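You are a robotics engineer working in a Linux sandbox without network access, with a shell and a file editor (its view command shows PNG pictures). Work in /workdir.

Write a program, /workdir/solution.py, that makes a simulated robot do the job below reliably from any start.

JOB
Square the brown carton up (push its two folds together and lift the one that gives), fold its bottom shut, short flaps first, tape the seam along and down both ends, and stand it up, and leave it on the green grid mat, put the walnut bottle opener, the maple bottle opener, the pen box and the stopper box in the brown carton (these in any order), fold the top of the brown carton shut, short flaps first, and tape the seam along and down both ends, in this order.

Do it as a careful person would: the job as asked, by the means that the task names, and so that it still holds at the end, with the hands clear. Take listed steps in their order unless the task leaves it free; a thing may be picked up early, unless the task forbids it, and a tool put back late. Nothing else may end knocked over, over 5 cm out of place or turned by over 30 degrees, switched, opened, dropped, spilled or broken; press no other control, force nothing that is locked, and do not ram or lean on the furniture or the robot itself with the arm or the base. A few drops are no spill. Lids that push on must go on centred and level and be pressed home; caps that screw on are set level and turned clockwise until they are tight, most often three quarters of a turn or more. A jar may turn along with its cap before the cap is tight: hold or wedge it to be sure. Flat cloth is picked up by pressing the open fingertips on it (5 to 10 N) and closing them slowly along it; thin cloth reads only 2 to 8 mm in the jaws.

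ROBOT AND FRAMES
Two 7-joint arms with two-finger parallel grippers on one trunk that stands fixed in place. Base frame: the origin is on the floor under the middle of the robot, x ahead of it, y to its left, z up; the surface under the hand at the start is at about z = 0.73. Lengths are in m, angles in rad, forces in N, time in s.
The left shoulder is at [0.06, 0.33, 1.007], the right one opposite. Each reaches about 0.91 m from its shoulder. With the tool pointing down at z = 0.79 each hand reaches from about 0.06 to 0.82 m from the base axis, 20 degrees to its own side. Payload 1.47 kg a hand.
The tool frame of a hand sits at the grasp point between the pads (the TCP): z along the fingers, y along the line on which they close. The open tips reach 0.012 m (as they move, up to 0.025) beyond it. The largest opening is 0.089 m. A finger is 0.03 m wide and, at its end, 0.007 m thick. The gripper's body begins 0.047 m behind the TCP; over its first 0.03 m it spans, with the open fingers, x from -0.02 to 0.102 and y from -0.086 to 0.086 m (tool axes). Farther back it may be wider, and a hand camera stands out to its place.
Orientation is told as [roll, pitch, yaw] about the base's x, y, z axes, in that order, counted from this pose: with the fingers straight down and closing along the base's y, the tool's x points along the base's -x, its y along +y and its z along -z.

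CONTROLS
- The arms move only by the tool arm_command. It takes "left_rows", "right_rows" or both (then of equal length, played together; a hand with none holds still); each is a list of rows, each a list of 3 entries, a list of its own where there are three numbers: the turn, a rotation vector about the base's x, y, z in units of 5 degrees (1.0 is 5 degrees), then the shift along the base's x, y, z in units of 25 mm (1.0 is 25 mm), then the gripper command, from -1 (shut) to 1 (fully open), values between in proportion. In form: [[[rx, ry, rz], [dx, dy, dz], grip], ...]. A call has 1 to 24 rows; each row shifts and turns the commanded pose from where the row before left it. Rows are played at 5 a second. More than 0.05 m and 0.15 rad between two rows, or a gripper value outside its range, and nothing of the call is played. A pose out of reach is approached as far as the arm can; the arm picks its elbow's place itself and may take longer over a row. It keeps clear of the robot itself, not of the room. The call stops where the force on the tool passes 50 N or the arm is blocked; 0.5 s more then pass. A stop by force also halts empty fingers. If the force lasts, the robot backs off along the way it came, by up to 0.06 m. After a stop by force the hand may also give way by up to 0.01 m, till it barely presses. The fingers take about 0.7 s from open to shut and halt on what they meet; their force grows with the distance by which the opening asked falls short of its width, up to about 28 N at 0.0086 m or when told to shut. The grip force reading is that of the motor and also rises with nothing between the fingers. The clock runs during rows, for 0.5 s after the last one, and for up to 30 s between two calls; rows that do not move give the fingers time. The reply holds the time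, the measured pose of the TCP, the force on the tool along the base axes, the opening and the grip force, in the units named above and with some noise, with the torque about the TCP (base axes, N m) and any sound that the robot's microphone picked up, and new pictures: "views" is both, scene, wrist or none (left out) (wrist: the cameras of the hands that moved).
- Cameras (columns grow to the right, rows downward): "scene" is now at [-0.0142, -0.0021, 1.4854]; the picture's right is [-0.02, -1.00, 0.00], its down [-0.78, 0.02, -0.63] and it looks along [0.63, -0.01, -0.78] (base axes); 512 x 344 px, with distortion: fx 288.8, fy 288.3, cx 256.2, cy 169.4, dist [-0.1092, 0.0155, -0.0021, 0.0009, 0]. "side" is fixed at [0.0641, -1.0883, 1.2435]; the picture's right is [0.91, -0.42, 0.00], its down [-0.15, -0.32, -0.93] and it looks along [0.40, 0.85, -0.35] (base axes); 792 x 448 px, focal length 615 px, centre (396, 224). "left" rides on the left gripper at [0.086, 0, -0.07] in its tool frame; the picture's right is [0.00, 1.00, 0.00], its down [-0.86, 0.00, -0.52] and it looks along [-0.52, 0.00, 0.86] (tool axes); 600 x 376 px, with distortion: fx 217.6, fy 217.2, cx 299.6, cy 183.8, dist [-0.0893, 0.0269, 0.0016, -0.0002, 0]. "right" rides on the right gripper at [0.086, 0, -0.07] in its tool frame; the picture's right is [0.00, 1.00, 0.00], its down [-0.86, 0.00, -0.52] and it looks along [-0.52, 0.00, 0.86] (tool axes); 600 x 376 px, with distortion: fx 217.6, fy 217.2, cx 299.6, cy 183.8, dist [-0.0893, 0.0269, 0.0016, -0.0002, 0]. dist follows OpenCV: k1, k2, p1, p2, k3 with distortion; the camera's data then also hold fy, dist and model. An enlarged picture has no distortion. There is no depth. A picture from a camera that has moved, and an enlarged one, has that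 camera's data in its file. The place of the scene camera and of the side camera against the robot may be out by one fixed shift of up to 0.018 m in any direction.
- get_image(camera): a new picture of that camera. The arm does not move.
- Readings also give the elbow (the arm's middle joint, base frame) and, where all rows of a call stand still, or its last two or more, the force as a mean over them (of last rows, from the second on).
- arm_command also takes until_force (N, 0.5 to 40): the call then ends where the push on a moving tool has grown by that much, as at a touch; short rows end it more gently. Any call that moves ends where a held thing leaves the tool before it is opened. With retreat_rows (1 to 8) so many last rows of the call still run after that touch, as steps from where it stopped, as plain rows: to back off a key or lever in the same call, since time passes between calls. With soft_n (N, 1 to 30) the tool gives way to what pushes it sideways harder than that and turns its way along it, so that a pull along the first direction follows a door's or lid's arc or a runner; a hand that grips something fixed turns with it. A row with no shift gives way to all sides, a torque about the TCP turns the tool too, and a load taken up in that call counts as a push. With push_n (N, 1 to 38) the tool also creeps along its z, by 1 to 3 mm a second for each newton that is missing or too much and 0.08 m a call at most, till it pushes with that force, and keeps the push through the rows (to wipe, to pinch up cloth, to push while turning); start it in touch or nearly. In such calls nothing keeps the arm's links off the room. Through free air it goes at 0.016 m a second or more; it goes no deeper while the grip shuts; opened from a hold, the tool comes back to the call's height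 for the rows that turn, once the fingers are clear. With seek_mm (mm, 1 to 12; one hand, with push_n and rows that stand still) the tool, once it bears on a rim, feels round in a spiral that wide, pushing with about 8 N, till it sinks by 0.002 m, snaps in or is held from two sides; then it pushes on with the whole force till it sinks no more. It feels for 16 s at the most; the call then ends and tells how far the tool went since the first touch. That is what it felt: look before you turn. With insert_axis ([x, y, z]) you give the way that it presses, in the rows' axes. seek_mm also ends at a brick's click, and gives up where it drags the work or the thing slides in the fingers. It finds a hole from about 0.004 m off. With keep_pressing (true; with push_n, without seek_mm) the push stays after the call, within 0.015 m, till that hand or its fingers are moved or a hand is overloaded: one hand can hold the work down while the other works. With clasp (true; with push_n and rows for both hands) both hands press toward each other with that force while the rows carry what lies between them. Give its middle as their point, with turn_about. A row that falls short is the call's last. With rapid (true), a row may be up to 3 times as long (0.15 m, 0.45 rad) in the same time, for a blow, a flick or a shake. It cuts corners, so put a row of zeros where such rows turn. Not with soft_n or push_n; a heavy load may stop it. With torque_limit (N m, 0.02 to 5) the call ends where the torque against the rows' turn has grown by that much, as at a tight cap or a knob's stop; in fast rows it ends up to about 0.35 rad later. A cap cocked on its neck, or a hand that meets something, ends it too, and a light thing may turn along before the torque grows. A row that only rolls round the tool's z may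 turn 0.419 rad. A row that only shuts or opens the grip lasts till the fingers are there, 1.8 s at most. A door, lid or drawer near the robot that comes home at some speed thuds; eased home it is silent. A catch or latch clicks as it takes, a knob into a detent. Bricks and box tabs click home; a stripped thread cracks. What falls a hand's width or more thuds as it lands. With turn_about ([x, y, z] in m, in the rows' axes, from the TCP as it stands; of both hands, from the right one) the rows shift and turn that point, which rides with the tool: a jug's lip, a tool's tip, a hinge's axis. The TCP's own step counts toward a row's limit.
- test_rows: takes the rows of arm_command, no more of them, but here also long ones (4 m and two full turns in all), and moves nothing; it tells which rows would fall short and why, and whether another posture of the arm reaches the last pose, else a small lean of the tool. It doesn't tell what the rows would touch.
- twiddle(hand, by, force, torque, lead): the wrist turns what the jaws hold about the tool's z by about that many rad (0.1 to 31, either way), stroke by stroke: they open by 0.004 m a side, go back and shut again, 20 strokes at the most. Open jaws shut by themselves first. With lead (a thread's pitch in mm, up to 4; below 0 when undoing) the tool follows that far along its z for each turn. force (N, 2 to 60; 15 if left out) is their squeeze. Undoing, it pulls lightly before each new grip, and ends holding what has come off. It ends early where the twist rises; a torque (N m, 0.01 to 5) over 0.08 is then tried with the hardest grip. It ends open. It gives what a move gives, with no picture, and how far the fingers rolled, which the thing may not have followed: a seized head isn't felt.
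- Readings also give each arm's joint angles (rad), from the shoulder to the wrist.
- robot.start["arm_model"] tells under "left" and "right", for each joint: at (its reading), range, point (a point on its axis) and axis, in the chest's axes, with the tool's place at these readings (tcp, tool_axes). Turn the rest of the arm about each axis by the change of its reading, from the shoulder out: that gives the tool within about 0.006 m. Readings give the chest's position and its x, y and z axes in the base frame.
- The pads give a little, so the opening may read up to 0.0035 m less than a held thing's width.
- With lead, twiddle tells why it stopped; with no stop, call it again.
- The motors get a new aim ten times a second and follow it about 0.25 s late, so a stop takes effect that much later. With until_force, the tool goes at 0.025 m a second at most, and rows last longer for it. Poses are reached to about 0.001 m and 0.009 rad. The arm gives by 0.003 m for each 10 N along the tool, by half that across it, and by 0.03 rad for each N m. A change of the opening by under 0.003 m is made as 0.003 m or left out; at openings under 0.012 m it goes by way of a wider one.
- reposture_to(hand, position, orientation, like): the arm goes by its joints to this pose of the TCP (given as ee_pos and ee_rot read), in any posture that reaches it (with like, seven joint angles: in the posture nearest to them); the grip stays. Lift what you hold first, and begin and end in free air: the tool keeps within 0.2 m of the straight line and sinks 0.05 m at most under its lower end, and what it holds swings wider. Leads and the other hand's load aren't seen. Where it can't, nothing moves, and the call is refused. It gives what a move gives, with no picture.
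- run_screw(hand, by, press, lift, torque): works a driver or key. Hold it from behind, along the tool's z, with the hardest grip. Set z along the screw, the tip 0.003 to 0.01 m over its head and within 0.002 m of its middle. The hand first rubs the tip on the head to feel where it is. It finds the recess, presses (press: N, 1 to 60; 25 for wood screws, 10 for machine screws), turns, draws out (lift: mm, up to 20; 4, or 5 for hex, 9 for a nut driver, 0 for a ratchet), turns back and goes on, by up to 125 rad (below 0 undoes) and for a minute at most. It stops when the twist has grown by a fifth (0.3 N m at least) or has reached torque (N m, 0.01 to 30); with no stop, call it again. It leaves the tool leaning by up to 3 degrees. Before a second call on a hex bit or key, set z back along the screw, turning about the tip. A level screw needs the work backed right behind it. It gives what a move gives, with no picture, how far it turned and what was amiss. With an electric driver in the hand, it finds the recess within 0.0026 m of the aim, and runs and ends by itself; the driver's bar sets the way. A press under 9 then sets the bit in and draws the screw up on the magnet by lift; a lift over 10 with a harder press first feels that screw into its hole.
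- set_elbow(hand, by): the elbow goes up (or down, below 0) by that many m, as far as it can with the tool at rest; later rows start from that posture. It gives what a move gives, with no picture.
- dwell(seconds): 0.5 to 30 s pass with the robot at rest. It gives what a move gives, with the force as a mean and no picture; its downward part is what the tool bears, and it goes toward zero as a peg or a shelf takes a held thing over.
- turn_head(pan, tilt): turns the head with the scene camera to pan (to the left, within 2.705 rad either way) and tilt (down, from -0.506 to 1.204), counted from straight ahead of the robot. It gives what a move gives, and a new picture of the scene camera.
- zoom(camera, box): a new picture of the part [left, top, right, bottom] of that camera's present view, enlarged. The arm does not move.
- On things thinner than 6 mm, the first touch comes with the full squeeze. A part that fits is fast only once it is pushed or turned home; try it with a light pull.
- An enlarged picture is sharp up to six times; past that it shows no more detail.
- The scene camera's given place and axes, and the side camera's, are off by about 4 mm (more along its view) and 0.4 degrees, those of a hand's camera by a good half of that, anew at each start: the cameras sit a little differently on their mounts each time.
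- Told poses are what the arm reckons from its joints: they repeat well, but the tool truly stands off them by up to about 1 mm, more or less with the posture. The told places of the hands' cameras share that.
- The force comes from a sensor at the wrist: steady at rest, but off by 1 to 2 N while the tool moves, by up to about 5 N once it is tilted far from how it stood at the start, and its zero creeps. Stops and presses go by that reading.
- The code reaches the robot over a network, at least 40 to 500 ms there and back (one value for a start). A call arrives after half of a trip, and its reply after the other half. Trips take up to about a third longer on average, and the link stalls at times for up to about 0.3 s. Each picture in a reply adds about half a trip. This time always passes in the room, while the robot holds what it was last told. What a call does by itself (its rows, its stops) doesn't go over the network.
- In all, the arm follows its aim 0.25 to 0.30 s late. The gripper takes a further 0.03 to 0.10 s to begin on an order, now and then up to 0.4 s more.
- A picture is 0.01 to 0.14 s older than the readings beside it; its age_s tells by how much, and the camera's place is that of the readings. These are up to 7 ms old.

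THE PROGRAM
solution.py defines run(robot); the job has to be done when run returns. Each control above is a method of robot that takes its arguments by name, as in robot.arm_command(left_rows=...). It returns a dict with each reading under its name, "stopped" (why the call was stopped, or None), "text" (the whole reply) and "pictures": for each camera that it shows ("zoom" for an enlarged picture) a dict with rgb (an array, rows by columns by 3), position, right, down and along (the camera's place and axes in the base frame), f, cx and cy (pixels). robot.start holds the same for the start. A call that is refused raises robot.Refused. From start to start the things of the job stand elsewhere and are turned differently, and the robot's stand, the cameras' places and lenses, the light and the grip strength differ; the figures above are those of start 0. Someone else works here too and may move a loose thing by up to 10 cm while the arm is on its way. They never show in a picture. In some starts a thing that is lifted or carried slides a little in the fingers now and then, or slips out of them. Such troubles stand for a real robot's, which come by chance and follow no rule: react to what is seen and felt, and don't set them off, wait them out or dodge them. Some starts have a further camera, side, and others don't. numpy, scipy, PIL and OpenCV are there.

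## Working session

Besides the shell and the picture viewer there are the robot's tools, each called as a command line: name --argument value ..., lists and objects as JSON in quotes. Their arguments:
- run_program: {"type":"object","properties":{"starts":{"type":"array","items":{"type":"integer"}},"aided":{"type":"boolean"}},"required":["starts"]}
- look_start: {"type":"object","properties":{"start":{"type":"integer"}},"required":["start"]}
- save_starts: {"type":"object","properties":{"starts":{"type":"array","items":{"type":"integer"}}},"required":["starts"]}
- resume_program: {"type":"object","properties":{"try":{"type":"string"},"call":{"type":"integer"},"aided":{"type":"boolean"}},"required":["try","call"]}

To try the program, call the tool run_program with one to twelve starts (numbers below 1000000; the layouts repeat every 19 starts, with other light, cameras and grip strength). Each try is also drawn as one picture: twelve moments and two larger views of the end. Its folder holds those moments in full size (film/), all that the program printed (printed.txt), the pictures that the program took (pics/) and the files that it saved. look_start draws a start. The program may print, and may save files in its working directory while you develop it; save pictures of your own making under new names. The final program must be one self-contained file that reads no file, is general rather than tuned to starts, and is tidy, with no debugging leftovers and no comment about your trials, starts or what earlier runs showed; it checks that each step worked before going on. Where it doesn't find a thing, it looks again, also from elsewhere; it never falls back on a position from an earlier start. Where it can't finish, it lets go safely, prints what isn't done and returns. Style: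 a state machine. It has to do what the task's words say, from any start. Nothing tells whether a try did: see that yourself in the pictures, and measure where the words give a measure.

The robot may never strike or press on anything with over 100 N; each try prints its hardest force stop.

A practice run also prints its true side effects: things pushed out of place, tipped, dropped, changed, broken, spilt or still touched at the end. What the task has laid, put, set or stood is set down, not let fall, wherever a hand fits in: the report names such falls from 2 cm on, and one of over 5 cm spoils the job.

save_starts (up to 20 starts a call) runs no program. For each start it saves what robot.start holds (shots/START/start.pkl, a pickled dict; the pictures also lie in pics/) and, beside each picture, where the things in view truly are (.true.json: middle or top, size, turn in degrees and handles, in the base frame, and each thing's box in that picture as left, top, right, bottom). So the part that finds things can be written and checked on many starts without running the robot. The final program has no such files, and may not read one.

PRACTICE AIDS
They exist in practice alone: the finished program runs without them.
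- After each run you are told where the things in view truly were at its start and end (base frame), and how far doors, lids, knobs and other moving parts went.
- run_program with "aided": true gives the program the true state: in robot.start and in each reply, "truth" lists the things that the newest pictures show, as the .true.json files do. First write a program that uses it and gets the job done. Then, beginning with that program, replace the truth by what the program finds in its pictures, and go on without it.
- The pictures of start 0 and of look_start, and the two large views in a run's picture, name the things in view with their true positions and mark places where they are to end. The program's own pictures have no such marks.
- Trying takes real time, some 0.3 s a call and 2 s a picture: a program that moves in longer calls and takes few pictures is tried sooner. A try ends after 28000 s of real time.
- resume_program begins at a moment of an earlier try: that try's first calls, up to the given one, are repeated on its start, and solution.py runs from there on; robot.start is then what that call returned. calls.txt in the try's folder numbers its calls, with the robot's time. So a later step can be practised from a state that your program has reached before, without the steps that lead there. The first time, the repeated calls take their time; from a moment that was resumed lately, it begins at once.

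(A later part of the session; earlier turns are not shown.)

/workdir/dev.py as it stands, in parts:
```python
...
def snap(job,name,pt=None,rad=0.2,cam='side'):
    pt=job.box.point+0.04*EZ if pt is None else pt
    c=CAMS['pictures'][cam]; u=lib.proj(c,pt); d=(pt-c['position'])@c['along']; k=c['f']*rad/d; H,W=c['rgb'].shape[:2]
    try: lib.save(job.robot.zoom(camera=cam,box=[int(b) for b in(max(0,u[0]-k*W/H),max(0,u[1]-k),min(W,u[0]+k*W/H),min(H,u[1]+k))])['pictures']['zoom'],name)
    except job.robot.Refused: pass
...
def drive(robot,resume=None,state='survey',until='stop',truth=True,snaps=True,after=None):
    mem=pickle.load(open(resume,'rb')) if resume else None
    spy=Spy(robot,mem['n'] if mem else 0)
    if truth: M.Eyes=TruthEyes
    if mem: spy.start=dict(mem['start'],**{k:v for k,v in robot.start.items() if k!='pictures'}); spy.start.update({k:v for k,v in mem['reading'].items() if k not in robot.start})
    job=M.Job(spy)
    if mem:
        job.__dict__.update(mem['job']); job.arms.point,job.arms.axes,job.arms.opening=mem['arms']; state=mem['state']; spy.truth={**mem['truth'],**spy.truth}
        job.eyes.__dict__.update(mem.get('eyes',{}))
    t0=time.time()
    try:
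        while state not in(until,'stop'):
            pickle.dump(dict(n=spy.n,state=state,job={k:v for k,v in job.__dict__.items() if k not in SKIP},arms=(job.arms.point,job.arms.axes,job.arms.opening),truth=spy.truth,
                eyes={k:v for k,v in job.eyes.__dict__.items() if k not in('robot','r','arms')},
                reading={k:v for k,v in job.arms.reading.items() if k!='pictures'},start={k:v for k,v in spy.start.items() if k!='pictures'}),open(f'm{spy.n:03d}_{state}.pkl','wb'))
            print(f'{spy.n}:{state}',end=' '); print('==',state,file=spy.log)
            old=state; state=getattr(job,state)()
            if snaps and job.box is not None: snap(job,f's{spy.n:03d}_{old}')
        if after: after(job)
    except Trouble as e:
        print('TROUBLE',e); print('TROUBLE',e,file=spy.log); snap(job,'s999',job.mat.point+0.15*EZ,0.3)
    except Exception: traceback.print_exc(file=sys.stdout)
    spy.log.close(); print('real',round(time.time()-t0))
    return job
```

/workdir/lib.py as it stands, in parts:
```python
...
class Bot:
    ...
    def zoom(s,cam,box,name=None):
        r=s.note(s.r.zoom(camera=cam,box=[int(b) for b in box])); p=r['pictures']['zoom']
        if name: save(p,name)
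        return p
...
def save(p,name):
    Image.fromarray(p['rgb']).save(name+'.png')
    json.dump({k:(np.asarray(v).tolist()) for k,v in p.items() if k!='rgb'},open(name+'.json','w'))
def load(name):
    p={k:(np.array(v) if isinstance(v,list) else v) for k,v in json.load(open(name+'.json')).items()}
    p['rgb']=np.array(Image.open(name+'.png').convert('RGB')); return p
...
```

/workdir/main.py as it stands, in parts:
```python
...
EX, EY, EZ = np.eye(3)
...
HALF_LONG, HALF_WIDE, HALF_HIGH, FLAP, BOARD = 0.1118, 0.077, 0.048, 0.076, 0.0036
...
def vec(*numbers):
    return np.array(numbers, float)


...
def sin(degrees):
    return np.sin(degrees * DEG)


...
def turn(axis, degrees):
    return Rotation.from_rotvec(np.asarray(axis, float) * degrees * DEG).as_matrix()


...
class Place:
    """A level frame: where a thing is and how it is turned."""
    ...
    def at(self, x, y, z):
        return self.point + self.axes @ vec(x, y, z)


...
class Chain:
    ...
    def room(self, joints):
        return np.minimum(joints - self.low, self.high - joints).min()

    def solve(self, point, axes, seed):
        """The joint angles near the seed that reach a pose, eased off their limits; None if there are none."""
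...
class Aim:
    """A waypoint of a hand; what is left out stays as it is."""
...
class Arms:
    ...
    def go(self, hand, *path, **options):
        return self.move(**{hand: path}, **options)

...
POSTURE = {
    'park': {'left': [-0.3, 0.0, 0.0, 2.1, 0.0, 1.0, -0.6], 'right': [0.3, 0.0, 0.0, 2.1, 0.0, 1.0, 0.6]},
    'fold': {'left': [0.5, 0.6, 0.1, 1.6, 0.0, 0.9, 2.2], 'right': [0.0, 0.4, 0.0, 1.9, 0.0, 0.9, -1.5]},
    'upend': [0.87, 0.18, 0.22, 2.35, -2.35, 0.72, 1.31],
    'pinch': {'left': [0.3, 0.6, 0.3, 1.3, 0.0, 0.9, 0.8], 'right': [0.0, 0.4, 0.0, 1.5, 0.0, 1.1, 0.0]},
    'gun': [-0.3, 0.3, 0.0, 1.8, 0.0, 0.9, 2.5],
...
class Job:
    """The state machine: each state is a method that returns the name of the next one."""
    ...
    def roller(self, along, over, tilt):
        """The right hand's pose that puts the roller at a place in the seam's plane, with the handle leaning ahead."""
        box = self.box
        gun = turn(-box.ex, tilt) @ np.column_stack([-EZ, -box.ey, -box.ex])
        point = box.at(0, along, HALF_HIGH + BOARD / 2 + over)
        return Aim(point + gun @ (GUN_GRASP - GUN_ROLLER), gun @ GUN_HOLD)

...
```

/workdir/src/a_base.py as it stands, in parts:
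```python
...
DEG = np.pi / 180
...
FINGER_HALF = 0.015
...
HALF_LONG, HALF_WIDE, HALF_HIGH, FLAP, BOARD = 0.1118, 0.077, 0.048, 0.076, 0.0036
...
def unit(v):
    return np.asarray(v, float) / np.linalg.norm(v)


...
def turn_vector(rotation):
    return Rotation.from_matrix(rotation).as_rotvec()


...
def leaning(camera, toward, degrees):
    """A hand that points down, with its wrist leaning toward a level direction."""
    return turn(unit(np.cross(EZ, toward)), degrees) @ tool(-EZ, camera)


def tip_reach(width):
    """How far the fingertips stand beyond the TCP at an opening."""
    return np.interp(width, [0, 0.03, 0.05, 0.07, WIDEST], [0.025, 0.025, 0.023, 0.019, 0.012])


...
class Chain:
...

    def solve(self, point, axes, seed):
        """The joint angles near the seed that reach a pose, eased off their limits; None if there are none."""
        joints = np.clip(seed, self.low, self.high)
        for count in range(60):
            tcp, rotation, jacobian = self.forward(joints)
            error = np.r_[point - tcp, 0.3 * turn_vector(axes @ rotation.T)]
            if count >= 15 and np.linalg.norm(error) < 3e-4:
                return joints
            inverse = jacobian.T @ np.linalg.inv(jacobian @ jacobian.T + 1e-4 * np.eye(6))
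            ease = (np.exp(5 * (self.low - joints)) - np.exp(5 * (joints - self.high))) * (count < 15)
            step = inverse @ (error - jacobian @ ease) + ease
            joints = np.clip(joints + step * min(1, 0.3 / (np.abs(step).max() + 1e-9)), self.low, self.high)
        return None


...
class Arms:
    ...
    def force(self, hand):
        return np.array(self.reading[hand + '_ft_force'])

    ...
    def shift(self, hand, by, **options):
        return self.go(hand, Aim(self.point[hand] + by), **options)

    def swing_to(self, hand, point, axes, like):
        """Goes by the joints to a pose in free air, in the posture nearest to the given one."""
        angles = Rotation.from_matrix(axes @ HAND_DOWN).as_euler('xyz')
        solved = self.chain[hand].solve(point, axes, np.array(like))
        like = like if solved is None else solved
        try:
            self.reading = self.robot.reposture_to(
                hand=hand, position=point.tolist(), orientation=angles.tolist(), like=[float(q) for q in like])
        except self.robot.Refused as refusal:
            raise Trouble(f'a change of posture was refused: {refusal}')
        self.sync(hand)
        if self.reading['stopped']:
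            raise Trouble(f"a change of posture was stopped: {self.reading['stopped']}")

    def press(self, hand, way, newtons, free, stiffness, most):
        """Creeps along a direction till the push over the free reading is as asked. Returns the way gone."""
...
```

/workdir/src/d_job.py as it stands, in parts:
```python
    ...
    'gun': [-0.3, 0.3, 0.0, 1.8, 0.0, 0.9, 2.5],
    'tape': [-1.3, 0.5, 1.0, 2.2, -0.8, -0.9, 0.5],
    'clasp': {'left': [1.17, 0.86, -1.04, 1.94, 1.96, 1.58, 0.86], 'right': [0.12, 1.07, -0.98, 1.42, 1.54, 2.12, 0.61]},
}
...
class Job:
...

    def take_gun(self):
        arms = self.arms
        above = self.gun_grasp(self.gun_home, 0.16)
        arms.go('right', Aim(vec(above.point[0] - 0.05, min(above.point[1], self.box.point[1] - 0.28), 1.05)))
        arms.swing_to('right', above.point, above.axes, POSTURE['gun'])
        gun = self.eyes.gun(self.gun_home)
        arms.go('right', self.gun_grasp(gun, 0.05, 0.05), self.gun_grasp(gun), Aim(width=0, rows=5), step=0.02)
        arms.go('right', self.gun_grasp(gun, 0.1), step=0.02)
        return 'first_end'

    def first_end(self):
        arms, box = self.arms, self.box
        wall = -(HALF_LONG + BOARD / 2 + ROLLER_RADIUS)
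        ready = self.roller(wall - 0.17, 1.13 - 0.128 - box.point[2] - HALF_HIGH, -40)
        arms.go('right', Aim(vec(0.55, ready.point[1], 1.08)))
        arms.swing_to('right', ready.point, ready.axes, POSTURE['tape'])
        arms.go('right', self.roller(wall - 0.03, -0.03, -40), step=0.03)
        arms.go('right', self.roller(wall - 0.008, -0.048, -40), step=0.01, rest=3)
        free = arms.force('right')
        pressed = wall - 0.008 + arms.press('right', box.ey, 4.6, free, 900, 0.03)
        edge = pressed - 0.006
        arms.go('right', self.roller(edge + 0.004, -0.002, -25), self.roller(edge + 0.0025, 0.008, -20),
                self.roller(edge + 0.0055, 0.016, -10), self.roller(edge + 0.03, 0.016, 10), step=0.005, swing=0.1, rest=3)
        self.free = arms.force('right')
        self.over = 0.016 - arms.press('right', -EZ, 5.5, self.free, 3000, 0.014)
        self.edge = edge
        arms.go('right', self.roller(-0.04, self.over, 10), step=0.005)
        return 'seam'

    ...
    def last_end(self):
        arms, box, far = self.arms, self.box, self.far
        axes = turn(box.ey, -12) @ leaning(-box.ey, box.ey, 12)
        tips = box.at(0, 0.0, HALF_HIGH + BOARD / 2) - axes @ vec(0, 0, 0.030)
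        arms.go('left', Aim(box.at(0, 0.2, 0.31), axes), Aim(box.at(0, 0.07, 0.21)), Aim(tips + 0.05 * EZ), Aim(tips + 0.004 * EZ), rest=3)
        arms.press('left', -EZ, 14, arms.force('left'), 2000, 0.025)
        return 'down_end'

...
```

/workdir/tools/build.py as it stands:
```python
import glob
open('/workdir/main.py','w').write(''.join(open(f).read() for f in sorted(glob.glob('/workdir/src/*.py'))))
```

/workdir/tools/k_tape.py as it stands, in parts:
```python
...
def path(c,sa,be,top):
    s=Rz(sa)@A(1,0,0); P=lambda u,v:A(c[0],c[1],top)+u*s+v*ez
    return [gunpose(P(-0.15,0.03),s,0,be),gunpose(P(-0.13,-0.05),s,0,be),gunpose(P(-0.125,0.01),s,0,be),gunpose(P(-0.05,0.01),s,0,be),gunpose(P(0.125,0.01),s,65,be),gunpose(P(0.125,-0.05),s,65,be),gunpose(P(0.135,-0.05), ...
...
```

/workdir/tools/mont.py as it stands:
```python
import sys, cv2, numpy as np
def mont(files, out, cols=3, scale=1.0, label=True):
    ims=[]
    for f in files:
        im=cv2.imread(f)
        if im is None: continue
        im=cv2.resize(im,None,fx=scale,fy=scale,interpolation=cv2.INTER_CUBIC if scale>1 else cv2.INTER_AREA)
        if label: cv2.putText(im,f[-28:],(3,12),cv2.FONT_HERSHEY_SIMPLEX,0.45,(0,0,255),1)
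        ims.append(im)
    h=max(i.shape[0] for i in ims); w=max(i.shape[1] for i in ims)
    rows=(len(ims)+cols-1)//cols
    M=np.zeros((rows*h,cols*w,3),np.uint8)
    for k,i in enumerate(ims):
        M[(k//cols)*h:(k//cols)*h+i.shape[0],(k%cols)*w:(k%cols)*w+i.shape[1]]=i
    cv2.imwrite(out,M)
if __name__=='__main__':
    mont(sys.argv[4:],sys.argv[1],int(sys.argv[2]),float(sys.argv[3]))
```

```bash
cd /workdir && ls runs/035_start0/*.pkl; tail -2 runs/035_start0/calls.txt | cut -c1-150; python3 - <<'E'
p='dev.py'; s=open(p).read()
s=s.replace("        while state not in(until,'stop'):\n","        while True:\n")
s=s.replace("            print(f'{spy.n}:{state}',end=' ');","            if state in(until,'stop'): break\n            print(f'{spy.n}:{state}',end=' ');")
open(p,'w').write(s)
E
cat > solution.py <<'E'
import sys; sys.path.insert(0,'/workdir')
import dev
from dev import *
def after(job):
    a=job.arms; box=job.box
    for t in(60,50,45,40,35,30):
        a.go('right',job.roller(job.wall+max(0,0.0273*sin(90-t-23.7)-0.012),-0.055,t),swing=0.05,rest=2)
    a.go('right',job.roller(job.wall+0.03,-0.055,30),step=0.005,rest=2)
    a.go('right',job.roller(job.wall+0.06,-0.045,40),step=0.005,rest=2)
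    a.go('right',job.roller(job.wall+0.05,0.03,65),step=0.02,rest=2)
    a.shift('left',0.03*EZ,step=0.01)
    a.go('left',Aim(box.at(0,0.07,0.21)),Aim(box.at(0,0.2,0.31)),Aim(vec(0.55,0.33,1.2)))
    a.go('right',job.roller(0.05,0.08,40),job.roller(-0.1,0.08,0),job.roller(-0.3,0.06,-30))
    a.swing_to('left',box.at(0,0.25,0.13),leaning(-box.ey,box.ey,50),[0.351,0.616,0.29,1.2,-0.19,1.5,-1.196])
    lib.save(job.robot.zoom(camera='left',box=[150,60,450,300])['pictures']['zoom'],'h0')
    snap(job,'h1',rad=0.15,cam='scene')
def run(robot): drive(robot,'/workdir/runs/035_start0/m106_down_end.pkl',until='cut',after=after,snaps=False)
E
```

```text
runs/035_start0/m076_first_end.pkl
runs/035_start0/m092_seam.pkl
runs/035_start0/m097_last_end.pkl
runs/035_start0/m106_down_end.pkl
109 280.2 s arm_command
110 280.5 s zoom
```

resume_program --try "035_start0" --call 106 --aided true

```text
start 0: the program ran to its end; ended at 265 s after 2 calls; force stops 0; side effects: carton back bottom is still touched; carton front bottom is still touched; tape gun is still touched; picture: runs/036_start0/film.png
truly, at the start (base frame, m): brown carton middle [0.532, -0.108, 0.732], turned -69.0 degrees; green grid mat top [0.588, -0.16, 0.73], turned -90.0 degrees; walnut bottle opener middle [0.511, 0.105, 0.741], turned 102.0 degrees; brown carton inside top [0.493, -0.123, 0.808], turned -69.0 degrees; maple bottle opener middle [0.489, 0.262, 0.741], turned -11.0 degrees; pen box middle [0.639, 0.276, 0.743], turned 44.0 degrees; stopper box middle [0.688, 0.111, 0.749], turned 45.0 degrees; brown carton back bottom flap middle [0.506, -0.279, 0.741], turned to 0.0 degrees (shut 90.0, open 0.0); brown carton right bottom flap middle [0.522, -0.31, 0.734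], turned to -0.0 degrees (shut 90.0, open 0.0); brown carton back wall middle [0.586, -0.247, 0.741], turned to 178.0 degrees (shut 90.0, open 0.0); brown carton front bottom flap middle [0.452, -0.139, 0.732], turned to 0.0 degrees (shut 90.0, open 0.0); brown carton left bottom flap middle [0.443, -0.105, 0.738], turned to 0.0 degrees (shut 90.0, open 0.0); brown carton right wall middle [0.599, -0.28, 0.734], turned to 2.0 degrees (shut 90.0, open 0.0); brown carton left wall middle [0.52, -0.075, 0.738], turned to 2.0 degrees (shut 90.0, open 0.0); brown carton back top flap middle [0.667, -0.216, 0.741], turned to 0.0 degrees (shut 90.0, open 0.0); brown carton right top flap middle [0.676, -0.25, 0.734], turned to -0.0 degrees (shut 90.0, open 0.0)
truly, at the end (base frame, m): brown carton middle [0.462, -0.108, 0.854], turned -74.0 degrees; green grid mat top [0.588, -0.16, 0.73], turned -90.0 degrees; walnut bottle opener middle [0.511, 0.105, 0.741], turned 102.0 degrees; brown carton inside top [0.536, -0.087, 0.896], turned -74.0 degrees; maple bottle opener middle [0.489, 0.262, 0.741], turned -11.0 degrees; pen box middle [0.639, 0.276, 0.743], turned 44.0 degrees; stopper box middle [0.688, 0.111, 0.749], turned 45.0 degrees; brown carton right bottom flap middle [0.557, -0.158, 0.898], turned to 89.8 degrees (shut 90.0, open 0.0); brown carton front bottom flap middle [0.499, -0.098, 0.902], turned to 90.1 degrees (shut 90.0, open 0.0); brown carton back bottom flap middle [0.574, -0.077, 0.902], turned to 90.1 degrees (shut 90.0, open 0.0); red tape gun middle [0.434, 0.083, 0.991], turned 16.0 degrees; brown carton right wall middle [0.567, -0.195, 0.854], turned to 89.8 degrees (shut 90.0, open 0.0); brown carton back wall middle [0.61, -0.066, 0.854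], turned to 90.2 degrees (shut 90.0, open 0.0); brown carton left bottom flap middle [0.516, -0.016, 0.898], turned to 89.8 degrees (shut 90.0, open 0.0); brown carton right top flap middle [0.567, -0.194, 0.771], turned to 0.7 degrees (shut 90.0, open 0.0); brown carton front top flap middle [0.461, -0.109, 0.768], turned to -1.6 degrees (shut 90.0, open 0.0)
truly, parts that move: brown carton back bottom flap turns from 90 (shut) to 0 (open) degrees: 0 at the start, 0 to 90.3 on the way, 90.1 at the end; brown carton right bottom flap turns from 90 (shut) to 0 (open) degrees: -0 at the start, -0 to 90 on the way, 89.8 at the end; brown carton back wall turns from 90 (shut) to 0 (open) degrees: 178 at the start, 90.1 to 178 on the way, 90.2 at the end; brown carton front bottom flap turns from 90 (shut) to 0 (open) degrees: 0 at the start, 0 to 90.3 on the way, 90.1 at the end; brown carton left bottom flap turns from 90 (shut) to 0 (open) degrees: 0 at the start, 0 to 90 on the way, 89.8 at the end; brown carton right wall turns from 90 (shut) to 0 (open) degrees: 2 at the start, 2 to 89.9 on the way, 89.8 at the end; brown carton left wall turns from 90 (shut) to 0 (open) degrees: 2 at the start, 2 to 89.9 on the way, 89.8 at the end; brown carton back top flap turns from 90 (shut) to 0 (open) degrees: 0 at the start, 0 to 2.1 on the way, 0.7 at the end
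106:down_end TROUBLE the right hand fell short by 0.112 m
real 3
```

```bash
cd /workdir && W=170 tools/lg; python3 tools/mont.py tmp/m.png 2 1 runs/036_start0/h0.png runs/036_start0/h1.png
```

```text
== down_end
107 down_end:540 t264 l13N R[0.377 0.074 0.997] F[-0.3 0.4 -5.1] w22 !J7=3.07 bb90 fb90 lb89 lw89? rb89 c[0.462, -0.108, 0.854] y-74.0 t90 right hand out of reach, approa
TROUBLE the right hand fell short by 0.112 m[ WARN:0@0.008] global loadsave.cpp:275 findDecoder imread_('runs/036_start0/h0.png'): can't open/read file: check file path/integrity
[ WARN:0@0.008] global loadsave.cpp:275 findDecoder imread_('runs/036_start0/h1.png'): can't open/read file: check file path/integrity
Traceback (most recent call last):
  File "/workdir/tools/mont.py", line 17, in <module>
    mont(sys.argv[4:],sys.argv[1],int(sys.argv[2]),float(sys.argv[3]))
    ~~~~^^^^^^^^^^^^^^^^^^^^^^^^^^^^^^^^^^^^^^^^^^^^^^^^^^^^^^^^^^^^^^
  File "/workdir/tools/mont.py", line 10, in mont
    h=max(i.shape[0] for i in ims); w=max(i.shape[1] for i in ims)
ValueError: max() iterable argument is empty
```

View /workdir/tmp/m.png

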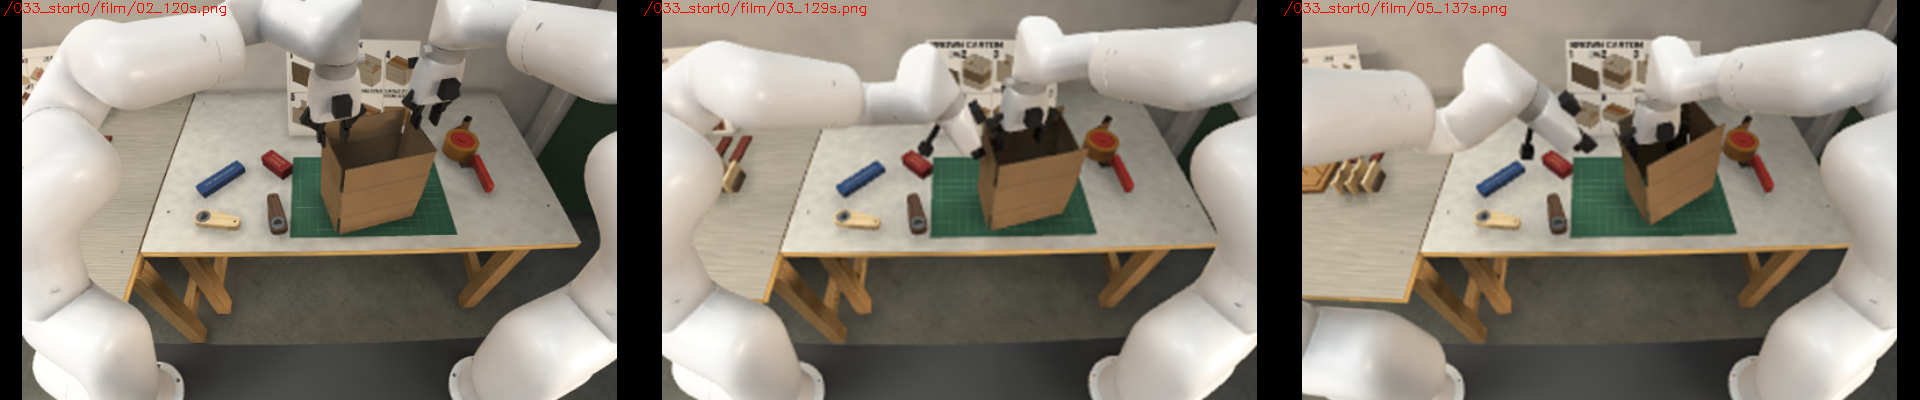

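```bash
cd /workdir && cat > tools/plan.py <<'E'
"""offline IK checks with the program's own Chain"""
import sys; sys.path.insert(0,'/workdir')
import pickle, numpy as np, main as M
from main import *
np.set_printoptions(precision=2,suppress=True,linewidth=200)
S=pickle.load(open('/workdir/shots/0/start.pkl','rb'))
class R:
    start=S
    Refused=Exception
def job(box=None):
    M.Eyes=lambda *a:None
    j=M.Job(R); j.box=box; return j
CH=job().arms.chain
def elbow(h,q):
    c=CH[h]; T=Rotation.from_rotvec(c.axes*(q-c.zero)[:,None]).as_matrix(); Rm,s=np.eye(3),np.zeros(3); P=[]
    for p,t in zip(c.points,T):
        P.append(Rm@p+s); s,Rm=s+Rm@(p-t@p),Rm@t
    return P
def follow(h,aims,seed,show=1):
    q=np.array(seed,float)
    for i,a in enumerate(aims):
        n=CH[h].solve(a.point,a.axes,q)
        if n is None: print(' none',a.point); continue
        q=n
        if i%show==0 or i==len(aims)-1: print(' ',a.point,q,'room %.2f'%CH[h].room(q),'e',elbow(h,q)[3],'w',elbow(h,q)[5])
    return q
E
cat > tmp/t.py <<'E'
from tools.plan import *
for c in([0.55,-0.145,0.854],[0.55,-0.145,0.778],[0.598,-0.17,0.854],[0.528,-0.1,0.778]):
    j=job(Place(*c,15)); wall=-0.1256; print(c)
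    for yaw,pit in((0,0),(-30,0),(30,0),(0,30),(0,-30)):
        r=j.roller(wall-0.17,1.0-c[2]-HALF_HIGH,-40); r.axes=turn(EZ,yaw)@turn(j.box.ey,pit)@r.axes
        print(yaw,pit,end=''); follow('right',[r],POSTURE['tape'])
E
PYTHONPATH=. python3 tmp/t.py; cat runs/036_start0/calls.txt | sed -n '76,80p'
```

```text
76 196.0 s zoom
77 198.6 s arm_command
78 199.0 s reposture_to
79 201.3 s arm_command
80 203.4 s arm_commandTraceback (most recent call last):
  File "/workdir/tmp/t.py", line 1, in <module>
    from tools.plan import *
  File "/workdir/tools/plan.py", line 3, in <module>
    import pickle, numpy as np, main as M
  File "/workdir/main.py", line 2, in <module>
    import cv2
ModuleNotFoundError: No module named 'cv2'
```

```bash
cd /workdir && sed -i '1i import sys; sys.path.insert(0,"/workdir")' tmp/t.py && python3 tmp/t.py; sed -n '76,80p' runs/035_start0/calls.txt; cat > tools/py <<'E'
#!/bin/bash
cd /workdir; PYTHONPATH=$PYTHONPATH:/workdir exec python3 "$@"
E
chmod +x tools/py
```

```text
[0.55, -0.145, 0.854]
0 0  [ 0.66 -0.58  1.13] [-1.48  0.85  1.02  1.65 -1.68 -0.66  1.46] room 1.00 e [ 0.13 -0.56  1.18] w [ 0.44 -0.69  1.07]
-30 0  [ 0.66 -0.58  1.13] [-1.27  0.43  0.94  2.2  -0.15 -0.85  0.46] room 0.80 e [ 0.14 -0.46  1.26] w [ 0.43 -0.5   1.06]
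30 0 none [ 0.66 -0.58  1.13]
0 30  [ 0.66 -0.58  1.13] [-0.79  0.65  0.15  0.96 -2.26 -1.01  2.59] room 0.47 e [ 0.22 -0.48  1.21] w [ 0.48 -0.7   1.27]
0 -30  [ 0.66 -0.58  1.13] [-1.34  1.26  1.09  1.61 -1.39 -1.    0.86] room 0.65 e [ 0.17 -0.6   1.07] w [ 0.49 -0.64  0.94]
[0.55, -0.145, 0.778]
0 0  [ 0.66 -0.58  1.13] [-1.48  0.85  1.02  1.65 -1.68 -0.66  1.46] room 1.00 e [ 0.13 -0.56  1.18] w [ 0.44 -0.69  1.07]
-30 0  [ 0.66 -0.58  1.13] [-1.27  0.43  0.94  2.2  -0.15 -0.85  0.46] room 0.80 e [ 0.14 -0.46  1.26] w [ 0.43 -0.5   1.06]
30 0 none [ 0.66 -0.58  1.13]
0 30  [ 0.66 -0.58  1.13] [-0.79  0.65  0.15  0.96 -2.26 -1.01  2.59] room 0.47 e [ 0.22 -0.48  1.21] w [ 0.48 -0.7   1.27]
0 -30  [ 0.66 -0.58  1.13] [-1.34  1.26  1.09  1.61 -1.39 -1.    0.86] room 0.65 e [ 0.17 -0.6   1.07] w [ 0.49 -0.64  0.94]
[0.598, -0.17, 0.854]
0 0  [ 0.71 -0.6   1.13] [-1.22  0.96  0.86  1.25 -1.86 -0.7   1.74] room 0.96 e [ 0.19 -0.56  1.15] w [ 0.49 -0.73  1.09]
-30 0  [ 0.71 -0.6   1.13] [-1.14  0.57  0.86  1.97 -0.14 -0.77  0.38] room 0.89 e [ 0.17 -0.48  1.23] w [ 0.48 -0.52  1.06]
30 0 none [ 0.71 -0.6   1.13]
0 30 none [ 0.71 -0.6   1.13]
0 -30  [ 0.71 -0.6   1.13] [-1.13  1.34  1.01  1.19 -1.49 -0.99  1.11] room 0.67 e [ 0.22 -0.57  1.05] w [ 0.54 -0.68  0.95]
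[0.528, -0.1, 0.778]
0 0  [ 0.64 -0.53  1.13] [-1.59  0.73  1.09  1.95 -1.4  -0.69  1.19] room 0.97 e [ 0.1  -0.54  1.21] w [ 0.41 -0.63  1.06]
-30 0  [ 0.64 -0.53  1.13] [-1.28  0.3   0.99  2.34 -0.06 -0.92  0.48] room 0.73 e [ 0.13 -0.43  1.28] w [ 0.4  -0.45  1.06]
30 0  [ 0.64 -0.53  1.13] [-1.02  1.12  0.79  0.75 -2.24 -1.3   2.15] room 0.36 e [ 0.24 -0.55  1.1 ] w [ 0.52 -0.76  1.12]
0 30  [ 0.64 -0.53  1.13] [-0.95  0.44  0.38  1.33 -2.28 -0.86  2.51] room 0.54 e [ 0.17 -0.46  1.25] w [ 0.46 -0.66  1.27]
0 -30  [ 0.64 -0.53  1.13] [-1.42  1.22  1.14  1.88 -1.27 -1.02  0.63] room 0.64 e [ 0.15 -0.6   1.09] w [ 0.47 -0.57  0.94]
76 196.0 s zoom
77 198.6 s arm_command
78 204.5 s reposture_to
79 206.8 s arm_command
80 208.9 s arm_command
```

```bash
cd /workdir && python3 - <<'E'
p='src/a_base.py'; s=open(p).read()
s=s.replace('''    def swing_to(self, hand, point, axes, like):''','''    def wind(self, hand, aim, **options):
        """Goes straight to a pose in free air, rolling the wrist the way round that keeps it off its limit."""
        point, axes, chain = self.point[hand], self.axes[hand], self.chain[hand]
        normal = np.cross(axes[:, 2], aim.axes[:, 2])
        tilt = np.arctan2(np.linalg.norm(normal), axes[:, 2] @ aim.axes[:, 2]) / DEG
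        normal = normal / (np.linalg.norm(normal) + 1e-12)
        roll = turn_vector((turn(normal, tilt) @ axes).T @ aim.axes)[2] / DEG

        def path(degrees):
            return [Aim(point + (aim.point - point) * k, turn(normal, tilt * k) @ axes @ turn(EZ, degrees * k), aim.width)
                    for k in np.linspace(0, 1, int(abs(degrees) / 25) + 2)[1:]]

        def room(waypoints):
            joints = self.joints(hand)
            for waypoint in waypoints:
                joints = chain.solve(waypoint.point, waypoint.axes, joints, ease=False)
                if joints is None:
                    return -1.0
            return chain.high[6] - abs(joints[6])

        short, long = path(roll), path(roll - np.copysign(360, roll))
        self.go(hand, *(short if room(short) >= min(0.3, room(long)) else long), **options)

    def swing_to(self, hand, point, axes, like):''')
s=s.replace("def solve(self, point, axes, seed):","def solve(self, point, axes, seed, ease=True):")
s=s.replace('''        joints = np.clip(seed, self.low, self.high)
        for count in range(60):''','''        joints = np.clip(seed, self.low, self.high)
        for count in range(0 if ease else 15, 60):''')
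s=s.replace('''            ease = (np.exp(5 * (self.low - joints)) - np.exp(5 * (joints - self.high))) * (count < 15)
            step = inverse @ (error - jacobian @ ease) + ease''','''            away = (np.exp(5 * (self.low - joints)) - np.exp(5 * (joints - self.high))) * (count < 15)
            step = inverse @ (error - jacobian @ away) + away''')
open(p,'w').write(s)
p='src/d_job.py'; s=open(p).read()
s=s.replace('''        ready = self.roller(wall - 0.17, 1.13 - 0.128 - box.point[2] - HALF_HIGH, -40)
        arms.go('right', Aim(vec(0.55, ready.point[1], 1.08)))
        arms.swing_to('right', ready.point, ready.axes, POSTURE['tape'])
''','''        ready = self.gun_ready()
        arms.go('right', Aim(vec(0.58, ready.point[1], 1.0)))
        arms.wind('right', ready)
''')
s=s.replace('''    def take_gun(self):''','''    def gun_ready(self):
        """The pose between the gun's place and the carton, with the wrist already bent back."""
        near = self.roller(-0.26, 0, -40)
        return Aim(vec(0.62, near.point[1], 1.1), turn(EZ, -38) @ near.axes)

    def take_gun(self):''')
s=s.replace("""        axes = turn(box.ey, -12) @ leaning(-box.ey, box.ey, 12)
""","""        back = unit(box.ey - box.ex)
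        axes = leaning(-back, back, 17)
""")
s=s.replace("tips = box.at(0, 0.0, HALF_HIGH + BOARD / 2) - axes @ vec(0, 0, 0.030)","tips = box.at(0, 0, HALF_HIGH + BOARD / 2) - axes @ vec(-FINGER_HALF, 0, tip_reach(0.045))")
s=s.replace("arms.press('left', -EZ, 14, arms.force('left'), 2000, 0.025)","arms.press('left', -EZ, 10, arms.force('left'), 1500, 0.025)")
s=s.replace("    'tape': [-1.3, 0.5, 1.0, 2.2, -0.8, -0.9, 0.5],\n","")
open(p,'w').write(s)
E
python3 tools/build.py && sed -i "s#035_start0/m106_down_end.pkl#034_start0/m076_first_end.pkl#" solution.py
```

```text
(no output)
```

resume_program --try "034_start0" --call 76 --aided true

```text
start 0: the program ran to its end; ended at 314 s after 43 calls; force stops 0; side effects: tape gun is still touched; picture: runs/037_start0/film.png
truly, at the start (base frame, m): brown carton middle [0.532, -0.108, 0.732], turned -69.0 degrees; green grid mat top [0.588, -0.16, 0.73], turned -90.0 degrees; walnut bottle opener middle [0.511, 0.105, 0.741], turned 102.0 degrees; brown carton inside top [0.493, -0.123, 0.808], turned -69.0 degrees; maple bottle opener middle [0.489, 0.262, 0.741], turned -11.0 degrees; pen box middle [0.639, 0.276, 0.743], turned 44.0 degrees; stopper box middle [0.688, 0.111, 0.749], turned 45.0 degrees; brown carton back bottom flap middle [0.506, -0.279, 0.741], turned to 0.0 degrees (shut 90.0, open 0.0); brown carton right bottom flap middle [0.522, -0.31, 0.734], turned to -0.0 degrees (shut 90.0, open 0.0); brown carton back wall middle [0.586, -0.247, 0.741], turned to 178.0 degrees (shut 90.0, open 0.0); brown carton front bottom flap middle [0.452, -0.139, 0.732], turned to 0.0 degrees (shut 90.0, open 0.0); brown carton left bottom flap middle [0.443, -0.105, 0.738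], turned to 0.0 degrees (shut 90.0, open 0.0); brown carton right wall middle [0.599, -0.28, 0.734], turned to 2.0 degrees (shut 90.0, open 0.0); brown carton left wall middle [0.52, -0.075, 0.738], turned to 2.0 degrees (shut 90.0, open 0.0); brown carton back top flap middle [0.667, -0.216, 0.741], turned to 0.0 degrees (shut 90.0, open 0.0); brown carton right top flap middle [0.676, -0.25, 0.734], turned to -0.0 degrees (shut 90.0, open 0.0)
truly, at the end (base frame, m): brown carton middle [0.473, -0.166, 0.854], turned -75.0 degrees; walnut bottle opener middle [0.511, 0.105, 0.741], turned 102.0 degrees; brown carton inside top [0.547, -0.146, 0.896], turned -75.0 degrees; maple bottle opener middle [0.489, 0.262, 0.741], turned -11.0 degrees; pen box middle [0.639, 0.276, 0.743], turned 44.0 degrees; stopper box middle [0.688, 0.111, 0.749], turned 45.0 degrees; red tape gun middle [0.655, -0.545, 1.06], turned 105.0 degrees; brown carton left wall middle [0.519, -0.038, 0.854], turned to 89.8 degrees (shut 90.0, open 0.0); brown carton left bottom flap middle [0.529, -0.075, 0.898], turned to 89.9 degrees (shut 90.0, open 0.0); brown carton left top flap middle [0.519, -0.037, 0.772], turned to -1.2 degrees (shut 90.0, open 0.0); brown carton back bottom flap middle [0.585, -0.136, 0.902], turned to 90.2 degrees (shut 90.0, open 0.0); brown carton front bottom flap middle [0.51, -0.156, 0.902], turned to 90.2 degrees (shut 90.0, open 0.0); brown carton back wall middle [0.622, -0.126, 0.854], turned to 90.2 degrees (shut 90.0, open 0.0); brown carton right bottom flap middle [0.567, -0.217, 0.898], turned to 89.9 degrees (shut 90.0, open 0.0); brown carton front top flap middle [0.474, -0.165, 0.768], turned to 0.4 degrees (shut 90.0, open 0.0); brown carton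 right wall middle [0.577, -0.254, 0.854], turned to 89.8 degrees (shut 90.0, open 0.0)
truly, parts that move: brown carton back bottom flap turns from 90 (shut) to 0 (open) degrees: 0 at the start, 0 to 90.3 on the way, 90.2 at the end; brown carton right bottom flap turns from 90 (shut) to 0 (open) degrees: -0 at the start, -0 to 90 on the way, 89.9 at the end; brown carton back wall turns from 90 (shut) to 0 (open) degrees: 178 at the start, 90.1 to 178 on the way, 90.2 at the end; brown carton front bottom flap turns from 90 (shut) to 0 (open) degrees: 0 at the start, 0 to 90.3 on the way, 90.2 at the end; brown carton left bottom flap turns from 90 (shut) to 0 (open) degrees: 0 at the start, 0 to 90 on the way, 89.9 at the end; brown carton right wall turns from 90 (shut) to 0 (open) degrees: 2 at the start, 2 to 89.8 on the way, 89.8 at the end; brown carton left wall turns from 90 (shut) to 0 (open) degrees: 2 at the start, 2 to 89.9 on the way, 89.8 at the end; brown carton back top flap turns from 90 (shut) to 0 (open) degrees: 0 at the start, 0 to 2.2 on the way, 1 at the end
76:first_end 92:seam 96:last_end 101:down_end real 125
```

```bash
cd /workdir && W=150 tools/lg | grep -v 'first_end:5[3-4][0-9].*xx'; python3 tools/mont.py tmp/m.png 2 1 runs/037_start0/h0.png runs/037_start0/h1.png
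```

```text
== first_end
77 first_end:531 t199 l15N R[0.581 -0.545 1.001] F[0.5 0.0 -4.1] w22 bb90 fb90 lb90 lw89 rb90 c[0.474, -0.165, 0.854] y-75.0 t90
78 first_end:532 t206 l16N R[0.618 -0.545 1.096] F[0.6 -0.2 -3.4] w22 
79 first_end:532 t207 l15N R[0.62 -0.546 1.1] F[0.5 0.1 -4.0] w22 
80 first_end:533 t209 l16N R[0.622 -0.445 1.003] F[1.0 0.6 -3.7] w22 
81 first_end:534 t211 l15N R[0.616 -0.423 0.984] F[0.7 0.2 -3.9] w22 
82 first_end:536 t213 l15N R[0.616 -0.419 0.984] F[0.6 0.2 -3.9] w22 
83 first_end:536 t214 l15N R[0.614 -0.416 0.984] F[0.5 0.2 -3.6] w22 
84 first_end:536 t216 l15N R[0.613 -0.413 0.985] F[1.5 -2.2 -3.4] w22 
85 first_end:536 t217 l16N R[0.613 -0.412 0.985] F[1.8 -3.7 -3.4] w22 
86 first_end:538 t223 l15N R[0.599 -0.357 1.088] F[0.3 0.3 -4.1] w22  heard: rip
87 first_end:538 t229 l15N R[0.572 -0.253 1.117] F[0.5 0.0 -4.0] w22 bb90 fb90 lb90 lw89 rb90 c[0.475, -0.165, 0.854] y-75.0 t90
88 first_end:538 t231 l15N R[0.568 -0.238 1.119] F[0.5 0.5 -3.9] w22 
89 first_end:541 t232 l15N R[0.568 -0.239 1.118] F[0.5 0.3 -3.6] w22 
90 first_end:541 t234 l15N R[0.568 -0.239 1.116] F[0.4 0.3 -3.9] w22 
91 first_end:541 t235 l15N R[0.568 -0.238 1.115] F[0.9 0.2 1.0] w22  heard: rip
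92 first_end:543 t239 l15N R[0.554 -0.184 1.115] F[1.1 0.0 3.5] w22  heard: rip, rip
== seam
93 seam:548 t240 L[0.526 -0.069 0.944] F[-0.1 0.2 0.1] w38 r4N bb90 fb90 lb90 lw89 rb90 c[0.474, -0.165, 0.854] y-75.0 t90
94 seam:549 t245 L[0.55 0.329 1.201] F[0.1 0.3 0.3] w44 r5N 
95 seam:553 t250 R[0.509 -0.016 1.088] F[0.3 0.1 1.1] w22  heard: rip, rip, rip, rip
96 seam:553 t257 R[0.475 0.111 1.026] F[1.1 0.4 0.2] w22 bb90 fb90 lb89 lw89 rb90 c[0.474, -0.165, 0.854] y-75.0 t90 heard: rip, rip, rip, rip
== last_end
97 last_end:562 t262 L[0.553 -0.149 0.936] F[0.1 0.8 0.3] w44 bb90 fb90 lb89 lw89 rb89 c[0.474, -0.165, 0.854] y-75.0 t90
98 last_end:563 t263 L[0.553 -0.149 0.932] F[0.0 0.2 0.1] w44 
99 last_end:563 t265 L[0.553 -0.15 0.93] F[-1.0 1.3 3.5] w44 
100 last_end:563 t266 L[0.553 -0.15 0.93] F[-1.8 2.5 7.1] w45 
101 last_end:563 t268 L[0.553 -0.15 0.93] F[-1.1 2.7 9.3] w45 
== down_end
102 down_end:568 t274 l9N R[0.466 0.141 0.993] F[0.2 1.8 -4.2] w22  heard: rip
103 down_end:570 t275 l10N R[0.467 0.14 0.993] F[-0.6 3.3 -3.4] w22 bb90 fb90 lb89 lw89 rb89 c[0.474, -0.166, 0.854] y-75.0 t90
104 down_end:571 t278 l10N R[0.467 0.139 0.948] F[-0.2 3.7 -3.7] w22  heard: rip
105 after:7 t280 l10N R[0.472 0.12 0.976] F[0.1 3.3 -4.0] w22 
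106 after:7 t282 l10N R[0.479 0.096 1.001] F[0.2 1.7 -4.3] w22 
107 after:7 t284 l10N R[0.482 0.083 1.01] F[0.0 1.6 -4.5] w22 
108 after:7 t286 l10N R[0.486 0.07 1.02] F[-0.1 3.5 -4.0] w22  heard: snap
109 after:7 t287 l10N R[0.489 0.057 1.029] F[-0.1 3.4 -2.8] w22 
110 after:7 t289 l10N R[0.492 0.045 1.037] F[-0.9 5.8 -0.4] w22 
111 after:8 t292 l10N R[0.487 0.067 1.035] F[0.9 0.3 -4.1] w22 
112 after:9 t295 l10N R[0.471 0.127 1.03] F[0.8 0.3 -3.6] w22 
113 after:10 t298 l10N R[0.457 0.178 1.047] F[0.1 0.1 -3.8] w22 
114 after:11 t299 L[0.553 -0.149 0.952] F[-0.4 0.6 0.3] w44 r4N bb90 fb90 lb89 lw89 rb89 c[0.473, -0.166, 0.854] y-75.0 t90
115 after:12 t303 L[0.549 0.33 1.201] F[-0.4 0.6 0.1] w44 r4N 
116 after:13 t309 R[0.653 -0.559 1.117] F[0.6 0.4 -4.4] w22 
117 after:14 t313 L[0.484 0.097 0.984] F[-0.2 0.2 -0.2] w44 q[0.0 -0.2 0.2 2.4 1.2 0.8 -1.9] e[0.06 0.32 1.3] r4N 
```

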